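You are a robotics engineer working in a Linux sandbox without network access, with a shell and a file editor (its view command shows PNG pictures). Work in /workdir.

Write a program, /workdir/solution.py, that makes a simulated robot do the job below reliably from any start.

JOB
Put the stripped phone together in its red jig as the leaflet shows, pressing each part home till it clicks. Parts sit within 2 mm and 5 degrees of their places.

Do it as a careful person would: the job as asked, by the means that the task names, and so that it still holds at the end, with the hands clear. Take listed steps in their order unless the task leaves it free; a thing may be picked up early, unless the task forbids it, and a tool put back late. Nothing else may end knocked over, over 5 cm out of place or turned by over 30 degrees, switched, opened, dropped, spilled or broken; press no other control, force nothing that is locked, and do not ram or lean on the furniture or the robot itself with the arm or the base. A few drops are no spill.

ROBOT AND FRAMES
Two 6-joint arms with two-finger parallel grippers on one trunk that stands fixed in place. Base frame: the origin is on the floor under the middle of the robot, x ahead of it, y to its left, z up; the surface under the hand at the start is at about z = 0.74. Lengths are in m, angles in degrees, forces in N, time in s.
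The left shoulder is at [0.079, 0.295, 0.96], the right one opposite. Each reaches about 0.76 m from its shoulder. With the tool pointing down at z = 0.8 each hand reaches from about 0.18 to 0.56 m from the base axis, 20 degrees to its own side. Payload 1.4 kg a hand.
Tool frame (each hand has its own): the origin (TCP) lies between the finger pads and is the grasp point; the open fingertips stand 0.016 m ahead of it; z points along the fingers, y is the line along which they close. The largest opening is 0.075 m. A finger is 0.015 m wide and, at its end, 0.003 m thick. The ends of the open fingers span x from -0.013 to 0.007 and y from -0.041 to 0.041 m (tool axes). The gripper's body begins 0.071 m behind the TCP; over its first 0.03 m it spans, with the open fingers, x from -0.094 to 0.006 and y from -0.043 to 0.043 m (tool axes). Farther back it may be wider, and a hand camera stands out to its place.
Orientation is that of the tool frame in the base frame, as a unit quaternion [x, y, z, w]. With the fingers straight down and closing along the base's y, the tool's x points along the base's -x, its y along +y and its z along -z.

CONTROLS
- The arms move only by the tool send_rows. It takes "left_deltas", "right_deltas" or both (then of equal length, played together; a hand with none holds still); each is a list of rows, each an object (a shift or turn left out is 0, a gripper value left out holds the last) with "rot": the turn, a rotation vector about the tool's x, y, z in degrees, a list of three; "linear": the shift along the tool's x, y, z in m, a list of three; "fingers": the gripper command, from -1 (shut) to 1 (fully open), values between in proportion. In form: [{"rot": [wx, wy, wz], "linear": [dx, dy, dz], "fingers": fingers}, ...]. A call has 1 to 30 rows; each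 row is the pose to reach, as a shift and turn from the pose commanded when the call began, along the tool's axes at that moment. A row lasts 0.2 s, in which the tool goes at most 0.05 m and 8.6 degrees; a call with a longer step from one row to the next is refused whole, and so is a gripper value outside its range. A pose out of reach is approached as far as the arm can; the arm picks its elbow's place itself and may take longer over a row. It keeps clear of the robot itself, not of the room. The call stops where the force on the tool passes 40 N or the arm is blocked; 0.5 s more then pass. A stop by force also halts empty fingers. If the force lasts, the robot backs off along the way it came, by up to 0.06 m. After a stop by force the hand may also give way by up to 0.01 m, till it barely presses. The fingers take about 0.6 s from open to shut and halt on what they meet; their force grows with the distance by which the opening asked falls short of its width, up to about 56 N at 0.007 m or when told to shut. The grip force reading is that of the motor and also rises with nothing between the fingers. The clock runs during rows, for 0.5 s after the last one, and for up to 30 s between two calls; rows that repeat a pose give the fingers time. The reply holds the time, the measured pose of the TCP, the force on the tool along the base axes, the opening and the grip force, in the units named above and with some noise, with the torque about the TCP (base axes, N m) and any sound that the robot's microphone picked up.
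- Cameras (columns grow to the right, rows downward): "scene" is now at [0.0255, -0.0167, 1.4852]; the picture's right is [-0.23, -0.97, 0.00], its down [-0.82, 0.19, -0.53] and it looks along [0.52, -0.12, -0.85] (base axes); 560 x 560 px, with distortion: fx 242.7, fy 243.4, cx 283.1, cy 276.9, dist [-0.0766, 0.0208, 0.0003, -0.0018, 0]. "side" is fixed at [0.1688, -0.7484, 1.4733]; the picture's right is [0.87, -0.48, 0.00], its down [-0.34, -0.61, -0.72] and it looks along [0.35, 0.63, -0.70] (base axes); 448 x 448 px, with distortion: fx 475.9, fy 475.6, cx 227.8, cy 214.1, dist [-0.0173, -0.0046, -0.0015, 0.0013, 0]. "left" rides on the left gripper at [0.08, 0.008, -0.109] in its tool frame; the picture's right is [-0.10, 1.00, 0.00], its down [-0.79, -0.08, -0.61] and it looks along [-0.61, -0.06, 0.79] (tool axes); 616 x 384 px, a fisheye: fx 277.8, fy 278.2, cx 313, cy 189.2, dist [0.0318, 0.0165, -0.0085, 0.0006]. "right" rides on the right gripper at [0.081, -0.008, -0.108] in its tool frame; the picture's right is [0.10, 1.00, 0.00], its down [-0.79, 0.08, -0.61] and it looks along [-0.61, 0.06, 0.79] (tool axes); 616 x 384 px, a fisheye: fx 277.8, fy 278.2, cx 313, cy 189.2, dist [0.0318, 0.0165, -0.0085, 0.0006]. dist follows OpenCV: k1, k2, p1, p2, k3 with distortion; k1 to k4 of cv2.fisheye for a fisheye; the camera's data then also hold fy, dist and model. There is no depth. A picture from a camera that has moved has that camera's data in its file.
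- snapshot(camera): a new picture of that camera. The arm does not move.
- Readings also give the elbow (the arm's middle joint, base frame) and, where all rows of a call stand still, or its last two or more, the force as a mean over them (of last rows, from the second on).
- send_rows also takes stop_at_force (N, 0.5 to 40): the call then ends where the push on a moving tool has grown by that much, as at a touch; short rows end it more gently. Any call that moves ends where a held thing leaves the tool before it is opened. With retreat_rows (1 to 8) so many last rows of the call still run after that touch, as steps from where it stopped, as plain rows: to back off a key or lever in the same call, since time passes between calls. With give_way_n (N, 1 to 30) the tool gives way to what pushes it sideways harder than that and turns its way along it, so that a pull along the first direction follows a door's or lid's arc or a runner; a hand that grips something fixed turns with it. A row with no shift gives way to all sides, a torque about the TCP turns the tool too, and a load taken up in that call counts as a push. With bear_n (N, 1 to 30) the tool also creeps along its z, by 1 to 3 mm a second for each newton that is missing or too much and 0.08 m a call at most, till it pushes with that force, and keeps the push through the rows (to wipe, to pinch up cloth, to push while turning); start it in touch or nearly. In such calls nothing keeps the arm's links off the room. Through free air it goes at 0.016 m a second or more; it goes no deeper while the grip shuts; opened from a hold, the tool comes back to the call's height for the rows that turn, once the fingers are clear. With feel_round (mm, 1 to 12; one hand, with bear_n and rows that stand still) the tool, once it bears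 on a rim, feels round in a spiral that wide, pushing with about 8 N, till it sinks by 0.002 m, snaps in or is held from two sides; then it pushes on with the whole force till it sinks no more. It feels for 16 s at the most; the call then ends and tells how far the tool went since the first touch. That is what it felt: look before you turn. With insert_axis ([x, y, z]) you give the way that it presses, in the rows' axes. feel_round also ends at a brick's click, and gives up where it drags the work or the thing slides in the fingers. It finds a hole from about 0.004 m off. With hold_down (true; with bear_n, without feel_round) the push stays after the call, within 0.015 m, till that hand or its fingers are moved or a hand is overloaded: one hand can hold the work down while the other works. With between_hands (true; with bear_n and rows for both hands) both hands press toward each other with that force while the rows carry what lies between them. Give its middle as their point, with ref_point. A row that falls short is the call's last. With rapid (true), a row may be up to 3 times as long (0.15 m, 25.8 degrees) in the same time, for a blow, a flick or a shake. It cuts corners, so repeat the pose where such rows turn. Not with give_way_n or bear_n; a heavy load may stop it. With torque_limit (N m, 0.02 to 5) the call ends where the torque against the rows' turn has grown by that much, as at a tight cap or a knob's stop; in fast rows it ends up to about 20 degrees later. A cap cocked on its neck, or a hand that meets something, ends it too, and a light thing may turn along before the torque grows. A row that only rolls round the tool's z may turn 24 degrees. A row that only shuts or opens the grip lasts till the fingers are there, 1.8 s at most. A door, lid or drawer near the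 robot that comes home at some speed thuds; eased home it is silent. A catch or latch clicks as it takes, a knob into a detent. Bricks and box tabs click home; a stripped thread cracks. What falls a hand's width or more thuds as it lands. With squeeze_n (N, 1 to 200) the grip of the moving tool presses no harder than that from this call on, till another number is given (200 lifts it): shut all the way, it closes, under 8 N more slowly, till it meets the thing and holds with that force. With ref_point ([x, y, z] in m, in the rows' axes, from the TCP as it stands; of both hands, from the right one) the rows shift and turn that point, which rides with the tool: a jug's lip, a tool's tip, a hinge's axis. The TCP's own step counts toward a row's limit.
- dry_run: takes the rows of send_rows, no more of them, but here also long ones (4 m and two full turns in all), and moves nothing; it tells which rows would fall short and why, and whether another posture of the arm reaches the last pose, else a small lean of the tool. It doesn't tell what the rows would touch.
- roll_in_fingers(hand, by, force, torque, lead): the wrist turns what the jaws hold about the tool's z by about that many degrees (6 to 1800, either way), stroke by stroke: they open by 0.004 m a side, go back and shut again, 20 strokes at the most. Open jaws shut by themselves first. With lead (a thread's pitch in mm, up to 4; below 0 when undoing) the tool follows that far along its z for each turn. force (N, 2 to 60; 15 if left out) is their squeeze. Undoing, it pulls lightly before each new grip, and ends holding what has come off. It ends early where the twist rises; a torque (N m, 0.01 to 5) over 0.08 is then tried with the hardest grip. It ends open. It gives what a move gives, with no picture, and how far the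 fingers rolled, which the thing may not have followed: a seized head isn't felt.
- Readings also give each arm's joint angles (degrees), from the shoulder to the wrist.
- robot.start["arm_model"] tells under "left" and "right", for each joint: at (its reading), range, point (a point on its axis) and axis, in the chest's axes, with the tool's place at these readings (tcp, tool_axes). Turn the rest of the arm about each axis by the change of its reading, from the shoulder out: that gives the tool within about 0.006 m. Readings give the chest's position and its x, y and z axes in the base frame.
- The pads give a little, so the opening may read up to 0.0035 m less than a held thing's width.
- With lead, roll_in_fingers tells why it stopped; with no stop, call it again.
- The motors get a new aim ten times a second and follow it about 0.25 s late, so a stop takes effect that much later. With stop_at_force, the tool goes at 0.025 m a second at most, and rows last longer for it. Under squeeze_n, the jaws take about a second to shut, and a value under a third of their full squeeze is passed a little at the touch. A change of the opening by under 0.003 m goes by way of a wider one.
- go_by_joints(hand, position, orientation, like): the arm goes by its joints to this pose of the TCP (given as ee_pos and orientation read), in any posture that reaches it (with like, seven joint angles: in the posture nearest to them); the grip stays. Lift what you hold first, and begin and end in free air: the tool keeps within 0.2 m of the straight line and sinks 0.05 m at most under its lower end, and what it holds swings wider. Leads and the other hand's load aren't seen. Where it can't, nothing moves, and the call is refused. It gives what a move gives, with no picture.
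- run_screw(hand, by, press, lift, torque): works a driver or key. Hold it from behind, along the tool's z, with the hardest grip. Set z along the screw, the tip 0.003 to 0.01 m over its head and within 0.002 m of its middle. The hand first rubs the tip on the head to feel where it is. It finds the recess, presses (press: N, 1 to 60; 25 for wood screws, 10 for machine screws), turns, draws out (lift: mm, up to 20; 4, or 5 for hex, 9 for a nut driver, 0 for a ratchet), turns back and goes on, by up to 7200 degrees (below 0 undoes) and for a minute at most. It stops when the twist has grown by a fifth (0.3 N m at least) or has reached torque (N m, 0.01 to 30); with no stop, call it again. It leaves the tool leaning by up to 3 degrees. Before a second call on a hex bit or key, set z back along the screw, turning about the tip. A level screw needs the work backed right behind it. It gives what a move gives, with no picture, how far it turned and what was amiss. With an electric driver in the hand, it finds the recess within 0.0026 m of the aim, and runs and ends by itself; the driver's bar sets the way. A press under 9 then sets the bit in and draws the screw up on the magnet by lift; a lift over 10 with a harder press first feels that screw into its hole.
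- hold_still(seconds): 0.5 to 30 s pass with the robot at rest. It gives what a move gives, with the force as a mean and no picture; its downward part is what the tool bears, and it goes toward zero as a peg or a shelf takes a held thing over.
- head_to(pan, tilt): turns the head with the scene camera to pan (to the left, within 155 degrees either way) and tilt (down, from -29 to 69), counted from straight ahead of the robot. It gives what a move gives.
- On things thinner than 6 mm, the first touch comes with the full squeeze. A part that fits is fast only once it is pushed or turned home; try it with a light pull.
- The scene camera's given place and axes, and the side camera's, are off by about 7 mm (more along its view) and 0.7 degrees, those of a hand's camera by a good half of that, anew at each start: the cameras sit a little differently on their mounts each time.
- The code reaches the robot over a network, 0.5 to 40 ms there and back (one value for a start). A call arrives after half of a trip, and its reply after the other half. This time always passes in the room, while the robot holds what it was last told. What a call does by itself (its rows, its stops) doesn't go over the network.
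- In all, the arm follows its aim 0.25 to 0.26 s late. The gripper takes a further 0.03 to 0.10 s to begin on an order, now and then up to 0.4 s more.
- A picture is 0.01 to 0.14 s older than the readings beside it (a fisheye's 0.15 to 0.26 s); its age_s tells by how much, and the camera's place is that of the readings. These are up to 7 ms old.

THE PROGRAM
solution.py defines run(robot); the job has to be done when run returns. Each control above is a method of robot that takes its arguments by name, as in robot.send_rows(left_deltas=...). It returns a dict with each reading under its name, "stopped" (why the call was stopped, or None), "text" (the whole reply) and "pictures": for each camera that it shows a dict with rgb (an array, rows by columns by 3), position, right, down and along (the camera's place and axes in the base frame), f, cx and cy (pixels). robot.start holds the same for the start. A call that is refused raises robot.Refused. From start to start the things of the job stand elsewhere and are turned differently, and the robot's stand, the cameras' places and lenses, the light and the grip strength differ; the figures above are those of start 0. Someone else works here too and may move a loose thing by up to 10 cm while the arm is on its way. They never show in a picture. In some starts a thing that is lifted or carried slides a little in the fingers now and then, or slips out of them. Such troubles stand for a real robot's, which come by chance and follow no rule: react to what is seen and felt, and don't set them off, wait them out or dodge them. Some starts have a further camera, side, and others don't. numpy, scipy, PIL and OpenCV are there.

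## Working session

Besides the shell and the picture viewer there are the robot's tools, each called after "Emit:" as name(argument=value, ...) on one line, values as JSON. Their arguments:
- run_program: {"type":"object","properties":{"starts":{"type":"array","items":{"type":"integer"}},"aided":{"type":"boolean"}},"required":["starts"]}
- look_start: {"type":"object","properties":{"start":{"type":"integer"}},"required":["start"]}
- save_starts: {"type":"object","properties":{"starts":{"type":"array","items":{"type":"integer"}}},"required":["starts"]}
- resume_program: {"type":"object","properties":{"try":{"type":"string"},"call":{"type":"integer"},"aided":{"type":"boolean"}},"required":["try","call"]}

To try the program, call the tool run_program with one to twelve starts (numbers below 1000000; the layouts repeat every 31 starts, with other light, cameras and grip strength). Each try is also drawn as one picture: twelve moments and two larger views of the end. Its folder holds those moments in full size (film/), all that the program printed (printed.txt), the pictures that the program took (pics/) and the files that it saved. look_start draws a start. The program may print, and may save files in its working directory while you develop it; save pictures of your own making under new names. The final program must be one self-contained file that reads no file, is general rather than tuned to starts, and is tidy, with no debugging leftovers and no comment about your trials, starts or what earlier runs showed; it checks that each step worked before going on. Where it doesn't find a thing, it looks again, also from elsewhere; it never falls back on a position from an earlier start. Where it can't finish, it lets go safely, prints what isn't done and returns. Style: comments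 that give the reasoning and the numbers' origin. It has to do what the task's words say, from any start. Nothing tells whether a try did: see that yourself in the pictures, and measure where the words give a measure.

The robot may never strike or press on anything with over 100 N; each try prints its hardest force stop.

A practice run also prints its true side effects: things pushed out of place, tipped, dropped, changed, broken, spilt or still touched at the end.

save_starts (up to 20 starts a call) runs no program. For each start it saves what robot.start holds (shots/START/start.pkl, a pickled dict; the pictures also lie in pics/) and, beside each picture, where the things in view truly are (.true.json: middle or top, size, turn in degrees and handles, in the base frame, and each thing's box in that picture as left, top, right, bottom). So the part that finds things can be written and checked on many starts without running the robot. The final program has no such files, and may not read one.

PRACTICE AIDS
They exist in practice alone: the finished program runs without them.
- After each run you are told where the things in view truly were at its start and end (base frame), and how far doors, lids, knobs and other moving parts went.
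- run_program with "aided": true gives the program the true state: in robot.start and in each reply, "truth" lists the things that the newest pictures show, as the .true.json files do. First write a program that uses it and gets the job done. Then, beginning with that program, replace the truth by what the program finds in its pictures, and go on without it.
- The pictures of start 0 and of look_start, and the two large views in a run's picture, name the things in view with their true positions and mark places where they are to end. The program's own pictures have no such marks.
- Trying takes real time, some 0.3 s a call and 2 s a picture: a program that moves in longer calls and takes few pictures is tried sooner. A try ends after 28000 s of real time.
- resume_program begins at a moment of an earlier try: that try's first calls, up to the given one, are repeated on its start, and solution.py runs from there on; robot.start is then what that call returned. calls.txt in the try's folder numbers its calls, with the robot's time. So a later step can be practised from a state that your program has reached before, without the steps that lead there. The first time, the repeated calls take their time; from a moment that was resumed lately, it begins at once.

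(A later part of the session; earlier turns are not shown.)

```bash
cd /workdir; cat src/h_job.py
```

```text
# ---------------------------------------------------------------- the job

ASIDE = {"left": pose(upright(45), (215, 480, 950)), "right": pose(upright(-45), (215, -480, 950))}
WAITING = {"left": pose(upright(0), (340, 270, 835)), "right": pose(upright(0), (340, -270, 835))}
CARRY = 36.0
SQUEEZE = 20.0


def level(T, z):
    return flat(T[0, 3], T[1, 3], z, yaw_of(T))


def offset(P, S):
    """How far P lies from S along the axes of S, and how far it is turned."""
    return unstep(inv(S) @ P)[[0, 1, 5]]


def gap(plate, T, points):
    """How far the nearest of the points lies outside the plate at T; below 0 if inside."""
    return (abs(carry(inv(T), points)[..., :2]) - plate.size / 2).max(-1).min()


def rim(thing, T):
    return carry(T, along_edges(at_height(outline(*thing.size), 0), 12))


def rest_of(part):
    return LARGE if part in LARGE_PARTS or part is HANDLE else SMALL


class Job:
    def __init__(self, robot):
        self.robot, self.reckoning = robot, Reckoning()
        self.left, self.right = self.hands = [Hand(robot, name, self.reckoning) for name in FOOT]
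        self.lies = {}          # where the parts lie that have left their posts
        self.fitted = []
        self.borrowed = None    # where the large rest stood before it was pulled nearer

    # ------------------------------------------------------------ what is where

    def place(self, plate):
        return self.reckoning.place(plate.name)

    def seat(self, part):
        return self.place(JIG) @ part.seat

    def where(self, part):
        return self.lies.get(part, self.place(rest_of(part)) @ part.slot)

    def clicks(self):
        return self.left.clicks + self.right.clicks

    def settled(self, part, T):
        """The pose in which the part comes to lie if it is let go at T."""
        under = carry(T, at_height(outline(*(0.6 * part.size)), 0))
        heights = [0.0] + [p.top for p in (JIG, SMALL, LARGE) if gap(p, self.place(p), under) < 0]
        if gap(PANEL, self.place(JIG), under) < 0:
            heights.append(CHASSIS)
        heights += [p.seat[2, 3] + p.top for p in self.fitted
                    if p is not FRAME and gap(p, self.seat(p), T[:3, 3]) < 0]
        if norm(offset(T, self.seat(part))[:2]) < 5:
            heights = [part.seat[2, 3] + part.proud]
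        for other in ORDER:
            if gap(other, self.place(rest_of(other)) @ other.slot, T[:3, 3]) < -0.12 * other.size.min():
                heights.append(POSTS)
        return level(T, TABLE + max(heights))

    def overview(self, plates):
        """Finds plates with the head camera, with the arms out of its way."""
        for hand in self.hands:
            hand.reset(ASIDE[hand.name])
        for pan in (None, 0, -25, 25):
            if pan is not None:
                self.robot.head_to(pan=pan, tilt=55)
            view = View(self.robot.snapshot(camera="scene")["pictures"]["scene"])
            bench = inv(view.told) @ flat(500, -150, TABLE)
            colour, free = view.from_above(bench, 170, 5)
            view.grey = np.median(colour[free], 0)
            for plate in list(plates):
                if plate.name in self.reckoning.slot:
                    left = [p for p in ORDER if rest_of(p) is plate and p not in self.lies]
                    T, score = search(view, rest(plate.name, plate.size, left),
                                      inv(view.told) @ self.place(plate), 220, 40)
                else:
                    T, score = search(view, plate, bench, 450)
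                note("overview", plate.name, (view.told @ T)[:2, 3], yaw_of(view.told @ T), score)
                if score > 0.4:
                    self.reckoning.put(plate.name, view.told @ T, (12, 2))
                    plates = [p for p in plates if p is not plate]
            if not plates:
                return
        raise Setback(f"the {plates[0].name} isn't to be seen")

    def survey(self):
        """Finds the plates, and lets each arm learn its errors from them."""
        self.overview([JIG, SMALL, LARGE])
        for hand, plate in ((self.left, SMALL), (self.right, LARGE), (self.right, JIG)):
            self.use(hand)
            hand.arrive(self.over(hand, self.place(plate)[:3, 3], 110), 110)
            view = hand.look()
            # From afar, a plate's ends are hard to tell apart.
            T = inv(hand.camera()) @ self.place(plate)
            scores = [search(view, plate, T @ flat(0, 0, 0, yaw), 45, 10)[1] for yaw in (0, 90, 180, 270)]
            note("turns", plate.name, np.array(scores))
            if np.argmax(scores):
                self.reckoning.put(plate.name, self.place(plate) @ flat(0, 0, 0, 90 * np.argmax(scores)), (12, 2))
            hand.sight(view, plate)
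            hand.arrive(self.over(hand, self.place(plate)[:3, 3], 60), 60)
            if plate not in self.look(hand).plates:
                raise Setback(f"the {plate.name} isn't where it seemed")
            if plate is not LARGE:
                # Between the jig and the small rest, both arms see both.
                hand.arrive(self.over(hand, (self.place(JIG) + self.place(SMALL))[:3, 3] / 2, 90), 60)
                self.look(hand)

    def over(self, hand, point, height):
        """A pose from which the hand's camera sees a point well: as far out as the arm allows."""
        out = point[:2] - FOOT[hand.name][:2]
        heading = np.arctan2(out[1], out[0]) / DEG
        far = np.clip(norm(out) + 30, 280, 440)
        R = upright(heading, np.clip((norm(out) - far) / 8, 0, 20))
        tip = np.r_[FOOT[hand.name][:2] + out / norm(out) * far, TABLE + height]
        return pose(R, tip - R @ TIP_END)

    def look(self, hand):
        """A picture from the hand; the plates in it tell where the hand truly is."""
        view, tip = hand.look(), hand.tip()
        near = sorted((JIG, SMALL, LARGE), key=lambda p: gap(p, self.place(p), tip))
        view.plates = [p for p in near if gap(p, self.place(p), tip) < 70 + tip[2] - TABLE and hand.sight(view, p)]
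        note("look", self.robot.n, hand.name, [p.name for p in view.plates], "innov", hand.tip() - tip)
        return view

    def locate(self, hand, view, part, half):
        """Finds the part near where it is thought to lie."""
        camera, P = hand.camera(), self.where(part)
        T, score = search(view, part, inv(camera) @ P, half, 10 + half / 2)
        note("locate", part.name, round(score, 2), offset(camera @ T, P))
        if score < 0.3:
            raise Lost(f"the {part.name} isn't there")
        # The height that it is taken to lie at shifts it along the line of sight.
        top, z = carry(camera @ T, (0, 0, part.top)), self.settled(part, camera @ T)[2, 3]
        slide = (top - camera[:3, 3]) * (z - P[2, 3]) / (top[2] - camera[2, 3])
        T, _ = fit_faces(view, part.faces, part.paints, inv(camera) @ shifted(camera @ T, *slide),
                         [2, 2, 0.1, 0.2, 0.2, 4])
        self.lies[part] = level(camera @ T, z)
        note("   fit", offset(self.lies[part], P), z - TABLE, tr(self.robot, part, self))
        return self.lies[part]

    def hunt(self, part):
        """Looks for a part that has slipped, or been moved with or without its rest."""
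        plate, P = rest_of(part), self.where(part)
        if gap(plate, self.place(plate), P[:3, 3]) < 0:
            before = self.place(plate)
            self.overview([plate])
            if abs(offset(self.place(plate), before)).max() > 15:
                self.lies.pop(part, None)
                return
            self.reckoning.put(plate.name, before, (8, 2))
        best, most = None, 0.38
        for x, y in ((0, 0), (-90, 0), (80, 0), (0, 140), (0, -140), (-90, 140), (-90, -140)):
            spot = shifted(P, x, y)[:3, 3]
            hand = min(self.hands, key=lambda hand: norm(FOOT[hand.name] - spot))
            self.use(hand)
            hand.arrive(self.over(hand, spot, 70), 60, opening=75)
            view, camera = self.look(hand), hand.camera()
            for other in ORDER:
                if other is not part and (other not in self.fitted or other.radius < 15):
                    view.hide(carry(inv(camera) @ self.where(other), np.vstack(other.faces)), 1)
            T, score = search(view, part, inv(camera) @ flat(*spot[:2], TABLE + 6, yaw_of(P)), 130)
            note("hunt", (camera @ T)[:2, 3], yaw_of(camera @ T), score)
            if score > most:
                best, most = camera @ T, score
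            if most > 0.55:
                break
        if best is not None:
            self.lies[part] = self.settled(part, best)

    # ------------------------------------------------------------ handling

    def use(self, hand):
        """Sends the other hand out of this one's way."""
        for other in self.hands:
            if other is not hand:
                self.park(other)

    def park(self, hand):
        if norm((WAITING[hand.name] - hand.tool())[:3, 3]) > 30 and hand.tip()[2] < TABLE + 160:
            path = hand.rise(max(TABLE + 60 - hand.tip()[2], 1))
            hand.send(path + hand.swing(path[-1], hand.joints(WAITING[hand.name])))

    def choose(self, hand, part, across, poses, fit=lambda grip: True):
        """The most upright grip that the arm can take with the part at each of these poses."""
        def worth(grip):
            room = min(leeway(inverse(hand.name, grip.at(T, h))) for T in poses for h in (0, 25))
            return min(room, 14) - 0.2 * abs(grip.lean) - 0.1 * abs(grip.along) if room > 0 else -np.inf
        ranked = sorted(((worth(grip), grip) for grip in grips(part, across)), key=lambda pair: -pair[0])
        return next((grip for value, grip in ranked if value > -np.inf and fit(grip)), None)

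    def sees_end(self, grip, height=4.0):
        """Whether one of the jig's ends is in sight with the part held over its seat."""
        view, hand = View(self.right.picture), self.right
        jig = hand.in_camera @ inv(grip.at(grip.part.seat, height))
        hide_gripper(view, hand.in_camera, grip.width)
        view.hide(carry(jig @ shifted(grip.part.seat, z=height), np.vstack(grip.part.faces)), 1)
        points = [[(side * x, y, JIG.top) for side in (-1, 1) for y in range(-48, 49, 3)] for x in (86, 97)]
        return view.sample(view.project(carry(jig, points)))[1].all(0).sum() >= 8

    def seating_grip(self, part, *poses):
        return self.choose(self.right, part, part.across, [self.seat(part), *poses], self.sees_end)

    def pick(self, hand, grip):
        """Takes the part from where it lies; says False if it lies too differently for this grip."""
        part, before = grip.part, self.where(grip.part)
        in_phone = gap(PANEL, self.place(JIG), before[:3, 3]) < 0
        self.use(hand)
        hand.arrive(grip.at(before, 16), CARRY, opening=min(75, grip.width + (9 if in_phone else 16)))
        if gap(rest_of(part), self.place(rest_of(part)), before[:3, 3]) < 0:
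            self.reckoning.loosen(rest_of(part).name)
        P = self.locate(hand, self.look(hand), part, 8 if in_phone else 25)
        if abs(offset(P, before)).max() > 12 or leeway(inverse(hand.name, grip.at(P))) < -4:
            return False
        # On a post the tips go by sight; elsewhere they go down till they touch what the part lies on.
        tips, touch = (part.tips, 0.0) if self.on_post(part) else (0.0, 2.0)
        T = grip.at(P, tips)
        for k in range(8):
            hand.arrive(T, press=touch)
            miss = unstep(inv(T) @ hand.tool())
            note("pick miss", miss, hand.force)
            if norm(miss[:2]) < 1.6 + 0.1 * k and abs(miss[2]) < 0.8 + 0.1 * k + touch:
                break
        hand.grip(0, 7, press=touch, squeeze_n=SQUEEZE)
        note("closed", hand.opening, hand.reply[hand.name + "_grasp_force"], unstep(inv(T) @ hand.tool()))
        if not -3 < hand.opening - grip.width < 1.5:
            hand.grip(grip.width + 9, 3)
            raise Setback(f"the fingers missed the {part.name}")
        # The jaws have centred the part and turned it square to themselves.
        x, _, z = (flat(0, 0, 0, -grip.heading) @ inv(P) @ hand.tool() @ inv(grip.tool))[:3, 3]
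        hand.held = grip, inv(Grip(part, grip.heading, grip.lean, grip.along + x).at(np.eye(4), 0 if touch else z))
        return True

    def on_post(self, part):
        P = self.where(part)
        return abs(P[2, 3] - TABLE - POSTS) < 0.1 and gap(JIG, self.place(JIG), P[:3, 3]) > 0

    def check_hold(self, hand):
        grip, _ = hand.held
        if abs(hand.opening - grip.width) > 3.5:
            raise Setback(f"the {grip.part.name} slipped")

    def let_go(self, hand, room, press=0.0):
        grip, held = hand.held
        self.lies[grip.part], hand.held = self.settled(grip.part, hand.tool() @ held), None
        hand.grip(min(75, grip.width + room), 2, press=press)

    def set_down(self, hand):
        """Lays the held part on the bare bench, where and how the right hand can best take it."""
        grip, held = hand.held
        second = self.seating_grip(grip.part)

        def worth(T):
            clear = min(gap(p, self.place(p), T[:3, 3]) for p in (JIG, SMALL, LARGE)) - grip.part.radius
            room = min(leeway(inverse(hand.name, T @ inv(held))), leeway(inverse("right", second.at(T))))
            return (min(clear, 45) + 2 * min(room, 20) - 0.05 * abs(wrap(yaw_of(T) + second.heading))
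                    - 0.03 * norm(T[:3, 3] - self.place(JIG)[:3, 3]))
        spot = max((flat(x, y, TABLE, yaw) for x in (310, 340, 370) for y in range(-200, 101, 25)
                    for yaw in range(-180, 180, 15)), key=worth)
        note("spot", spot[:2, 3], yaw_of(spot), worth(spot), second)
        low = min(0.0, carry(inv(held), TIP_END)[2])
        hand.arrive(shifted(spot, z=-low) @ inv(held), CARRY, press=2)
        self.check_hold(hand)
        self.let_go(hand, 14, press=1)

    def lay_in(self):
        """Brings the part in the right hand over its seat, and lets it go just above."""
        hand = self.right
        grip, held = hand.held
        part = grip.part
        height = 2.5 - min(0.0, carry(inv(held), TIP_END)[2])
        hand.arrive(shifted(self.seat(part), z=height + 2) @ inv(held), CARRY)
        for look in range(5):
            self.check_hold(hand)
            view = self.look(hand)
            if JIG not in view.plates:
                raise Setback("the jig isn't in sight")
            T, score = search(view, part, hand.in_camera @ held, 8, 6)
            note("held search", score, unstep(inv(hand.in_camera @ held) @ T))
            T, spread = fit_faces(view, part.faces, part.paints, T if score > 0.35 else hand.in_camera @ held,
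                                  [2, 2, 0.3, 1, 1, 2], (3, 2, 1.3, 0.9))
            note("in hand", unstep(inv(hand.in_camera @ held) @ T), spread, hand.opening)
            held = inv(hand.in_camera) @ T
            hand.held = grip, held

            def near(within):
                miss = unstep(inv(self.seat(part)) @ hand.tool() @ held)
                note("   miss", miss, hand.force, tr(self.robot, part, self) if within == 0.8 + 0.1 * look else "")
                return abs(miss[:2]).max() < within and abs(miss[5]) < 2 and miss[2] < height + 1.5
            if near(0.8 + 0.1 * look):
                break
            # Friction allows no small corrections, so the hand comes down afresh till it is near enough.
            for k in range(12):
                hand.arrive(shifted(self.seat(part), z=height) @ inv(held))
                if near(0.5 + 0.05 * k) or self.clicks() > len(self.fitted):
                    break
            if self.clicks() > len(self.fitted):
                break
        self.let_go(hand, 7)
        note("opened", unstep(inv(self.seat(part)) @ hand.tool() @ held))
        hand.arrive(shifted(self.seat(part), z=height + 10) @ inv(held), opening=min(75, grip.width + 12))
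        return grip

    def press(self, part, grip):
        """Presses on the part with the shut fingertips, harder and harder, till something clicks."""
        hand, before = self.right, self.clicks()
        T = grip.at(self.where(part) @ part.push, part.top if part.radius > 10 else part.height)
        hand.arrive(shifted(T, z=8), opening=0)
        if part.push[0, 3]:
            self.look(hand)
        hand.arrive(T, press=2)
        note("touch", unstep(inv(T) @ hand.tool()), hand.force)
        for last, force in ((2, 4), (4, 6), (6, 9), (9, 13)):
            if self.clicks() > before:
                break
            hand.send([hand.q + hand.lag + hand.load((0, 0, -f)) for f in np.linspace(last, force, 3)[1:]])
            note("press", force, unstep(inv(T) @ hand.tool()), hand.force)
        hand.send(hand.rise(15, 2))

    def pull(self, plate, target):
        """Slides the large rest over the bench by the post that the battery has left free."""
        hand = self.right
        grip = self.choose(hand, HANDLE, "xy", [T @ HANDLE.slot for T in (self.place(plate), target)])
        if grip is None:
            raise Setback(f"the {plate.name} is out of reach")
        self.use(hand)
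        hand.arrive(grip.at(self.where(HANDLE), 16), CARRY, opening=grip.width + 20)
        self.reckoning.loosen(plate.name)
        if plate not in self.look(hand).plates:
            self.overview([plate])
            return
        start = self.place(plate)
        hand.arrive(grip.at(self.where(HANDLE), HANDLE.tips))
        hand.grip(0, 7, squeeze_n=40)
        note("handle", grip, hand.opening)
        if abs(hand.opening - grip.width) < 4:
            hold, way = inv(start) @ hand.tool(), unstep(inv(start) @ target)
            path = [hand.joints(start @ step(t * way) @ hold) for t in np.linspace(0, 1, int(norm(way) / 5) + 3)]
            lead = hand.STICK * np.clip(np.gradient(path, axis=0) / 0.15, -1, 1)
            try:
                hand.send(list(path + 0.6 * lead + hand.load((0, 0, -2))) + path[-1:])
            finally:
                self.reckoning.put(plate.name, hand.tool() @ inv(hold), (8, 3))
            note("pulled", offset(self.place(plate), target), hand.force, hand.opening)
        hand.grip(grip.width + 16, 3)
        hand.arrive(grip.at(self.where(HANDLE), 40))
        self.look(hand)
        note("rest at", offset(self.place(plate), target))

    def bring_nearer(self, part):
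        """Pulls the large rest just so far that all that is left on it is within reach."""
        start = self.place(LARGE)
        if rest_of(part) is not LARGE or part is BATTERY or not self.on_post(part):
            raise Lost(f"the {part.name} is out of reach")

        def will_do(T):
            swept = np.vstack([rim(LARGE, start @ step(t * unstep(inv(start) @ T))) for t in (0.25, 0.5, 1)])
            clear = min(15, gap(JIG, self.place(JIG), rim(LARGE, start)))
            return (norm((T @ PANEL.slot)[:2, 3] - FOOT["right"][:2]) < 505
                    and gap(JIG, self.place(JIG), swept) >= clear
                    and gap(LARGE, T, rim(JIG, self.place(JIG))) > 0)
        moves = sorted(((x, y, yaw) for x in range(0, -241, -10) for y in range(-60, 61, 20)
                        for yaw in (0, -10, 10, -20, 20)), key=lambda m: norm(m))
        for x, y, yaw in moves:
            T = shifted(start, x, y) @ flat(0, 0, 0, yaw)
            if will_do(T) and self.seating_grip(part, T @ part.slot):
                note("pull by", x, y, yaw)
                self.borrowed = start if self.borrowed is None else self.borrowed
                self.lies.pop(part, None)
                return self.pull(LARGE, T)
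        raise Setback(f"the {part.name} is out of reach")

    # ------------------------------------------------------------ the steps

    def take_to_seat(self, part):
        """Brings the part one stage nearer to its seat; gives the grip once it has been laid in."""
        P = self.where(part)
        grip = self.seating_grip(part, P)
        note("stage", part.name, P[:3, 3], yaw_of(P), grip)
        # The small parts are taken flush with the tips, as only the bench allows.
        if grip and (part in LARGE_PARTS or not self.on_post(part)):
            return self.lay_in() if self.pick(self.right, grip) else None
        if part not in (FRAME, PANEL) or not self.on_post(part):
            for hand in sorted(self.hands, key=lambda hand: norm(FOOT[hand.name] - P[:3, 3])):
                grip = self.choose(hand, part, "y" if part.size[0] > 70 else "xy", [P])
                note("relay", hand.name, grip)
                if grip:
                    return self.set_down(hand) if self.pick(hand, grip) else None
        return self.bring_nearer(part)

    def press_home(self, part, grip):
        """Presses the laid-in part till it has clicked and stays; says whether it does."""
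        grip = Grip(part, grip.heading, grip.lean)
        for tries in range(3):
            view = self.look(self.right)
            if self.clicks() > len(self.fitted):
                self.lies[part] = self.seat(part)
                note("HOME", tr(self.robot, part, self))
                return True
            miss = offset(self.locate(self.right, view, part, 6), self.seat(part))
            note("lies", miss)
            if tries == 2 or abs(miss[:2]).max() > 1.6 or abs(miss[2]) > 4:
                return False
            self.press(part, grip)
            self.right.arrive(grip.at(self.seat(part), part.height + 10), opening=min(75, grip.width + 12))

    def recover(self):
        """After a stop: whatever is still held is laid down, and the hands go clear."""
        for hand in self.hands:
            if hand.held and abs(hand.opening - hand.held[0].width) > 3.5:
                self.let_go(hand, 10)
            if hand.aim is hand.read:
                hand.start_afresh()
            if hand.held:
                self.set_down(hand)

    def fit(self, part):
        lost = False
        for _ in range(14):
            try:
                self.recover()
                if lost:
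                    lost = self.hunt(part)
                grip = self.take_to_seat(part)
                if grip and self.press_home(part, grip):
                    self.fitted.append(part)
                    return True
            except (Setback, self.robot.Refused) as trouble:
                print(f"Trying again: {trouble}")
                lost = isinstance(trouble, Lost)
        return False

    def put_rest_back(self):
        for _ in range(4):
            if self.borrowed is None or abs(offset(self.place(LARGE), self.borrowed)).max() < 12:
                return True
            try:
                self.recover()
                self.pull(LARGE, self.borrowed)
            except (Setback, self.robot.Refused) as trouble:
                print(f"Trying again: {trouble}")
        return False
```

```bash
cd /workdir; for f in dev/wrap.py dev/e7.py dev/mk.sh dev/L.py dev/rp.py dev/crop.py dev/show.py dev/ds.py dev/D.py dev/s1.py dev/plan.py; do echo "#### $f"; cat $f; done; ls runs ds shots | head -120
```

```text
#### dev/wrap.py
import pickle, time
LOG=[]
class Proxy:
    def __init__(s,r):
        s._r=r; s.start=r.start; s.Refused=r.Refused; s.tag='start'; s.last=r.start; s.truth={}; s.n=0; s.t0=time.time(); s.real={}
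        LOG.append(('start',dict(r.start),None)); s._truth(r.start)
    def _truth(s,r):
        for t in r.get('truth') or []: s.truth[t['name']]=t
    def __getattr__(s,name):
        f=getattr(s._r,name)
        def g(**kw):
            t=time.time(); r=f(**kw); s.n+=1; s._truth(r)
            a=s.real.setdefault(name,[0,0.]); a[0]+=1; a[1]+=time.time()-t
            ex=[l for l in r['text'].split('\n') if not l.startswith(('left_','right_','chest','head','clock','left joints allow','right joints allow'))]
            if name!='snapshot':
                s.last=r
                if ex: print('   [%d %s]'%(s.n,name),ex)
            LOG.append((s.tag,{**s.last,**r},(name,kw)))
            return r
        return g
def run(robot):
    p=Proxy(robot); np.set_printoptions(precision=2,suppress=True,linewidth=200)
    try: main(p)
    finally:
        print('real time',round(time.time()-p.t0),{k:(v[0],round(v[1])) for k,v in p.real.items()},'clock',p.last['clock'])
        pickle.dump(LOG,open('log.pkl','wb'))
def true_pose(robot,name,z=None):
    t=robot.truth[name]; return flat(t['centre'][0]*1e3,t['centre'][1]*1e3,t['foot_top_z'][0]*1e3 if z is None else z,t['yaw'])
def note(*a): print('  ',*a)
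NAMES={MACRO:'macro camera',CAMERA:'main camera',BOARD:'green main board',SHIELD:'copper shield',SPEAKER:'black loudspeaker',CHARGER:'blue charging board',MOTOR:'vibration motor',BATTERY:'white phone battery',FLEX:'orange flex strip',COVER:'black board cover',FRAME:'silver inner frame',PANEL:'grey back panel',BEZEL:'twin lens bezel'}
def tr(robot,part,job):
    t=robot.truth.get(NAMES[part]); c=robot.truth.get('bare chassis')
    if not t: return ''
    P=true_pose(robot,NAMES[part]); z=np.array(t['foot_top_z'])*1e3-740
    if c and norm((P-true_pose(robot,'bare chassis'))[:2,3])<100:
        return 'TRUTH %s tilt %s z %s'%(offset(P,true_pose(robot,'bare chassis',740)@part.seat),t['tilt'],z)
    return 'TRUTH abs %s yaw %s tilt %s z %s'%(P[:2,3],t['yaw'],t['tilt'],z)
#### dev/e7.py
def main(robot):
    job=Job(robot)
    job.survey()
    for part in ORDER:
        print('=====',part.name,robot.n,robot.last['clock']); robot.tag=part.name
        if not job.fit(part):
            print('FAILED',part.name); break
    print('rest back',job.put_rest_back())
    for h in job.hands: job.park(h)
#### dev/mk.sh
cd /workdir; cat src/*.py dev/wrap.py dev/$1.py > solution.py; python3 -c "compile(open('solution.py').read(),'s','exec')"
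#### dev/L.py
import glob,pickle,sys,time
from PIL import Image
exec(''.join(open(f).read() for f in sorted(glob.glob('/workdir/src/*.py'))))
np.set_printoptions(precision=2,suppress=True,linewidth=200)
def pics(L,h=None,tag=None):
    out=[]
    for i,(t,r,*c) in enumerate(L):
        if 'taken' in r and (tag is None or t==tag):
            for k,p in r['pictures'].items():
                if h in (None,k): out.append((i,k,p,r))
    return out
def load(run): return pickle.load(open(glob.glob(f'/workdir/runs/{run}*/log.pkl')[0],'rb'))
def draw(view,faces,T,box,sc=4,gamma=0.7,im=None,col=(0,255,0)):
    x0,y0,x1,y1=box
    if im is None:
        im=(255*(view.rgb[y0:y1,x0:x1].clip(0,255)/255.)**gamma).astype(np.uint8)
        im=cv2.resize(im,None,fx=sc,fy=sc,interpolation=cv2.INTER_CUBIC)
    for f in faces:
        uv=(view.project(along_edges(silhouette(carry(T,f)),8))-(x0,y0)+.5)*sc-.5
        cv2.polylines(im,[np.round(uv*16).astype(np.int32)],True,col,1,cv2.LINE_AA,4)
    return im
def sheet(ims,cols,out='/tmp/a.png'):
    h=max(i.shape[0] for i in ims);w=max(i.shape[1] for i in ims)
    W=np.zeros((h*((len(ims)+cols-1)//cols),w*cols,3),np.uint8)
    for k,i in enumerate(ims): W[k//cols*h:k//cols*h+i.shape[0],k%cols*w:k%cols*w+i.shape[1]]=i
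    Image.fromarray(W).save(out)

def reading(r,h): return pose(Rotation.from_quat(r[h+'_orientation']).as_matrix(),1e3*np.array(r[h+'_ee_pos']))
def aims(L,h):
    """per log entry: list of commanded joint rows of that call (or None if unknown)"""
    A=None; out=[]
    for t,r,c in L:
        rows=[]
        if c and c[0]=='go_by_joints' and c[1]['hand']==h: A=pose(Rotation.from_quat(c[1]['orientation']).as_matrix(),1e3*np.array(c[1]['position'])); rows=[A]
        elif c and c[0]=='send_rows' and h+'_deltas' in c[1] and A is not None:
            rows=[A@step(np.r_[1e3*np.array(x['linear']),x['rot']]) for x in c[1][h+'_deltas']]; A=rows[-1]
            if 'bear_n' in c[1] or r['stopped']: A=None
        out.append((None if A is None else inverse(h,A),[inverse(h,a) for a in rows]))
    return out
def jac(h,q):
    T=forward(h,q)
    def f(x):
        U=forward(h,x); return np.r_[(U[:3,3]-T[:3,3])/1e3,Rotation.from_matrix(U[:3,:3]@T[:3,:3].T).as_rotvec()]
    return slopes(f,q)/DEG
#### dev/rp.py
# replay a run's own solution.py against its log; hooks get (index, hand, view)
import glob,pickle,sys,io,contextlib
import numpy as np
class Done(Exception): pass
class Replay:
    class Refused(Exception): pass
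    def __init__(s,L,stop=10**9): s.L=L; s.i=0; s.start=L[0][1]; s.stop=stop
    def __getattr__(s,name):
        def g(**kw):
            s.i+=1
            if s.i>=min(len(s.L),s.stop): raise Done()
            t,r,c=s.L[s.i]
            assert c[0]==name,(s.i,c[0],name)
            return r
        return g
def replay(run,stop=10**9,hook=None,quiet=True,src=None):
    d=glob.glob(f'/workdir/runs/{run}*')[0]
    L=pickle.load(open(d+'/log.pkl','rb'))
    G={}; exec(src or open(d+'/solution.py').read(),G)
    R=Replay(L,stop); P=G['Proxy'](R)
    if hook: hook(G,R)
    try:
        with contextlib.redirect_stdout(io.StringIO() if quiet else sys.stdout): G['main'](P)
    except Done: pass
    return G
#### dev/crop.py
exec(open('/workdir/dev/L.py').read())
# crop.py cols box run:i,i,i run:i,i
import os
cols=int(sys.argv[1]); x0,y0,x1,y1=eval(sys.argv[2]); ims=[]
for a in sys.argv[3:]:
    run,ii=a.split(':'); L=load(run)
    for i in map(int,ii.split(',')):
        (h,p),=L[i][1]['pictures'].items(); sc=max(1,int(1500/cols/(x1-x0)))
        im=cv2.resize((255*(p['rgb'][y0:y1,x0:x1]/255.)**.8).astype(np.uint8),None,fx=sc,fy=sc,interpolation=cv2.INTER_CUBIC)
        cv2.putText(im,'%s %d %s'%(run[-3:],i,h[0]),(5,18),0,.6,(255,255,0),2); ims.append(im)
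if os.path.exists('/tmp/a.png'): os.remove('/tmp/a.png')
sheet(ims,cols)
#### dev/show.py
exec(open('/workdir/dev/L.py').read())
# show.py run first last [cols] : crops round the fingertips
L=load(sys.argv[1]); a,b=int(sys.argv[2]),int(sys.argv[3]); cols=int(sys.argv[4]) if len(sys.argv)>4 else 3
box=eval(sys.argv[5]) if len(sys.argv)>5 else (243,110,383,210)
ims=[]
for i,h,p,r in pics(L):
    if a<=i<=b and h in('left','right'):
        x0,y0,x1,y1=box; sc=max(1,int(1700/cols/(x1-x0)))
        im=cv2.resize((255*(p['rgb'][y0:y1,x0:x1]/255.)**.75).astype(np.uint8),None,fx=sc,fy=sc,interpolation=cv2.INTER_CUBIC)
        cv2.putText(im,'%d %s'%(i,h),(5,18),0,.6,(255,255,0),2); ims.append(im)
import os
if os.path.exists('/tmp/a.png'): os.remove('/tmp/a.png')
sheet(ims,cols)
#### dev/ds.py
# labelled set: for each hand picture of the given runs, the camera's true pose (from plates + truth)
exec(open('/workdir/dev/L.py').read()); exec(open('/workdir/dev/wrap.py').read().split('def true_pose')[0].split('class Proxy')[0])
import os
NAMES=eval(open('/workdir/dev/wrap.py').read().split('NAMES=')[1].split('\n')[0])
PL={JIG:'bare chassis',SMALL:'small parts rest',LARGE:'large parts rest'}
def tp(t,z=None): return flat(t['centre'][0]*1e3,t['centre'][1]*1e3,t['foot_top_z'][0]*1e3 if z is None else z,t['yaw'])
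os.makedirs('/workdir/ds',exist_ok=True)
for run in sys.argv[1:]:
    L=load(run); K=Reckoning()
    class R: start=L[0][1]
    H={h:Hand(R,h,K) for h in FOOT}; T={}; out=[]; first={}
    for t,r,c in L:
        for x in r.get('truth') or []: first.setdefault(x['name'],x)
    for p,n in PL.items(): K.put(p.name,tp(first[n],740),(0.5,0.4))
    for i,(t,r,c) in enumerate(L):
        for x in r.get('truth') or []: T[x['name']]=x
        if not(c and c[0]=='snapshot' and c[1]['camera'] in H): continue
        h=H[c[1]['camera']]; h.take(r); R.snapshot=staticmethod(lambda camera:r); v=h.look(); tip=h.tip()
        ok=[p.name for p in sorted(PL,key=lambda p:gap(p,K.place(p.name),tip)) if gap(p,K.place(p.name),tip)<70+tip[2]-740 and h.sight(v,p)]
        fresh={x['name'] for x in r['truth']}
        out.append(dict(run=run,i=i,hand=h.name,pic=h.picture,free=v.free.astype(bool),grey=h.grey,cam=h.camera(),tool=h.tool(),opening=h.opening,plates=ok,
            parts={p.name:(tp(T[n]),T[n]['tilt'],n in fresh) for p,n in NAMES.items() if n in T},jig=K.place('jig')))
    pickle.dump(out,open(f'/workdir/ds/{run}.pkl','wb')); print(run,len(out),sum(bool(o['plates']) for o in out))
#### dev/D.py
exec(open('/workdir/dev/L.py').read())
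BY={p.name:p for p in ORDER}
def samples(runs=None):
    for f in sorted(glob.glob('/workdir/ds/*.pkl')):
        if runs and not any(r in f for r in runs): continue
        for o in pickle.load(open(f,'rb')):
            if not o['plates']: continue
            v=View(o['pic']); v.free=o['free'].astype(np.float32); v.grey=o['grey']; o['v']=v
            yield o
def seen(o,p,maxd=190):
    """true pose in camera if fresh, level and well in sight"""
    if p.name not in o['parts']: return None
    P,tilt,fresh=o['parts'][p.name]
    if not fresh or tilt>1: return None
    T=inv(o['cam'])@P
    pts=carry(T,at_height(np.random.RandomState(0).uniform(-.5,.5,(60,2))*p.size,p.top))
    fr=o['v'].sample(o['v'].project(pts)[None])[1].mean()
    tip=carry(o['tool'],TIP_END)
    held=norm(carry(inv(P),tip)[:2])<p.radius and tip[2]-P[2,3]<4
    if fr<(0.35 if held else 0.7) or norm(T[:3,3])>maxd: return None
    return T,held
#### dev/s1.py
exec(open('/workdir/dev/D.py').read())
import copy,os
if not os.path.exists('/tmp/cases.pkl'):
    cases=[];cnt={}
    for o in samples():
        for p in ORDER:
            s=seen(o,p,230)
            if s is None: continue
            if p in(MACRO,CAMERA,BOARD,SHIELD,SPEAKER,CHARGER,MOTOR) and o['run'].startswith('016') and o['i']>300: continue
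            if p is BATTERY and o['run'].startswith('016') and o['i']>262: continue
            if p in (FLEX,COVER) and o['run'].startswith('016') and o['i']>345: continue
            key=(p.name,o['run'],s[1],gap(JIG,o['jig'],o['parts'][p.name][0][:3,3])<0); cnt[key]=cnt.get(key,0)+1
            if cnt[key]%3==1 and cnt[key]<8: cases.append(({k:x for k,x in o.items() if k!='v'},p.name,s[0],s[1],key[3]))
    pickle.dump(cases,open('/tmp/cases.pkl','wb'))
cases=pickle.load(open('/tmp/cases.pkl','rb'))
TINT,LIFT,WIDTH,POWER=map(float,sys.argv[1:5]); only=sys.argv[5:]
for p in ORDER:
    if only and p.name.split()[0] not in only: continue
    tr,he,fa,nf,er=[],[],[],[],[]
    for o,n,T,held,inj in cases:
        if n!=p.name: continue
        v=View(o['pic']); v.free=o['free'].astype(np.float32); v.grey=o['grey']
        U,sc=search(v,p,T,4,6); (he if held else tr).append(sc)
        if held: continue
        v.hide(carry(U,np.vstack(p.faces)),1)
        if p.radius<25 or len(fa)<3:
            F,f=search(v,p,T,100); fa.append(f); er.append((round(f,2),o['run'][:3]+o['run'][9:],o['i']))
    print('%-16s'%p.name,'true',np.sort(tr)[:5],'med %.2f'%np.median(tr),'held',np.sort(he)[:4],'false',np.sort(fa)[::-1][:4],max(er),flush=True)
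#### dev/plan.py
exec(open('/workdir/dev/L.py').read())
sys.path.insert(0,'dev'); import lay
def note(*a): pass
class Fake:
    def __init__(s,k): s.start=pickle.load(open(f'/workdir/shots/{k}/start.pkl','rb'))
JIGS={2:(528,-190),5:(478,-90),13:(478,-90),18:(478,-90),21:(478,-90),25:(578,-140)}
for s in map(int,sys.argv[1:]) if sys.argv[1:] else range(31):
    L,_=lay.layout(s); t0=time.time()
    job=Job(Fake(s)); K=job.reckoning; job.right.picture=job.robot.start['pictures']['right']
    jig=JIGS[s] if L['jig'] is None else L['jig']*1e3
    K.put(SMALL.name,flat(*L['small'][0]*1e3,740,L['small'][1]),(1,1)); K.put(LARGE.name,flat(*L['large'][0]*1e3,740,L['large'][1]),(1,1)); K.put(JIG.name,flat(*jig,740,-90),(1,1))
    r=[]
    def pull(pl,T):
        g=job.choose(job.right,HANDLE,'xy',[U@HANDLE.slot for U in (job.place(pl),T)])
        r.append('PULL %s %s'%((T-job.place(pl))[:2,3].round(),g)); K.put(pl.name,T,(1,1))
    job.pull=pull
    for p in ORDER:
        if p in LARGE_PARTS:
            g=job.seating_grip(p,job.where(p))
            if g is None and p in (FRAME,PANEL):
                try: job.bring_nearer(p)
                except Setback as e: r.append(str(e))
                g=job.seating_grip(p,job.where(p))
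            r.append(f'{p.name[:3]}{g and (g.heading,g.lean,g.along)}')
        else:
            g=job.seating_grip(p); a=job.choose(job.left,p,'xy',[job.where(p)])
            r.append(f'{p.name[:6]}{a and a.lean}{g and (g.heading,g.lean)}')
    print(s,job.left.calibrated and job.right.calibrated,np.array(jig),' '.join(r).replace(', ',','),round(time.time()-t0))
ds:
014_start0.pkl
016_start11.pkl
016_start7.pkl
017_start11.pkl
017_start7.pkl

runs:
003_start4
004_start0
005_start0
006_start0
007_start0
008_start4
009_start0
010_start0
010_start7
011_start0
012_start0
013_start0
014_start0
015_start0
015_start7
016_start11
016_start7
017_start11
017_start7

shots:
0
1
10
11
12
13
14
15
16
17
18
19
2
20
21
22
23
24
25
26
27
28
29
3
30
4
5
6
7
8
9
```

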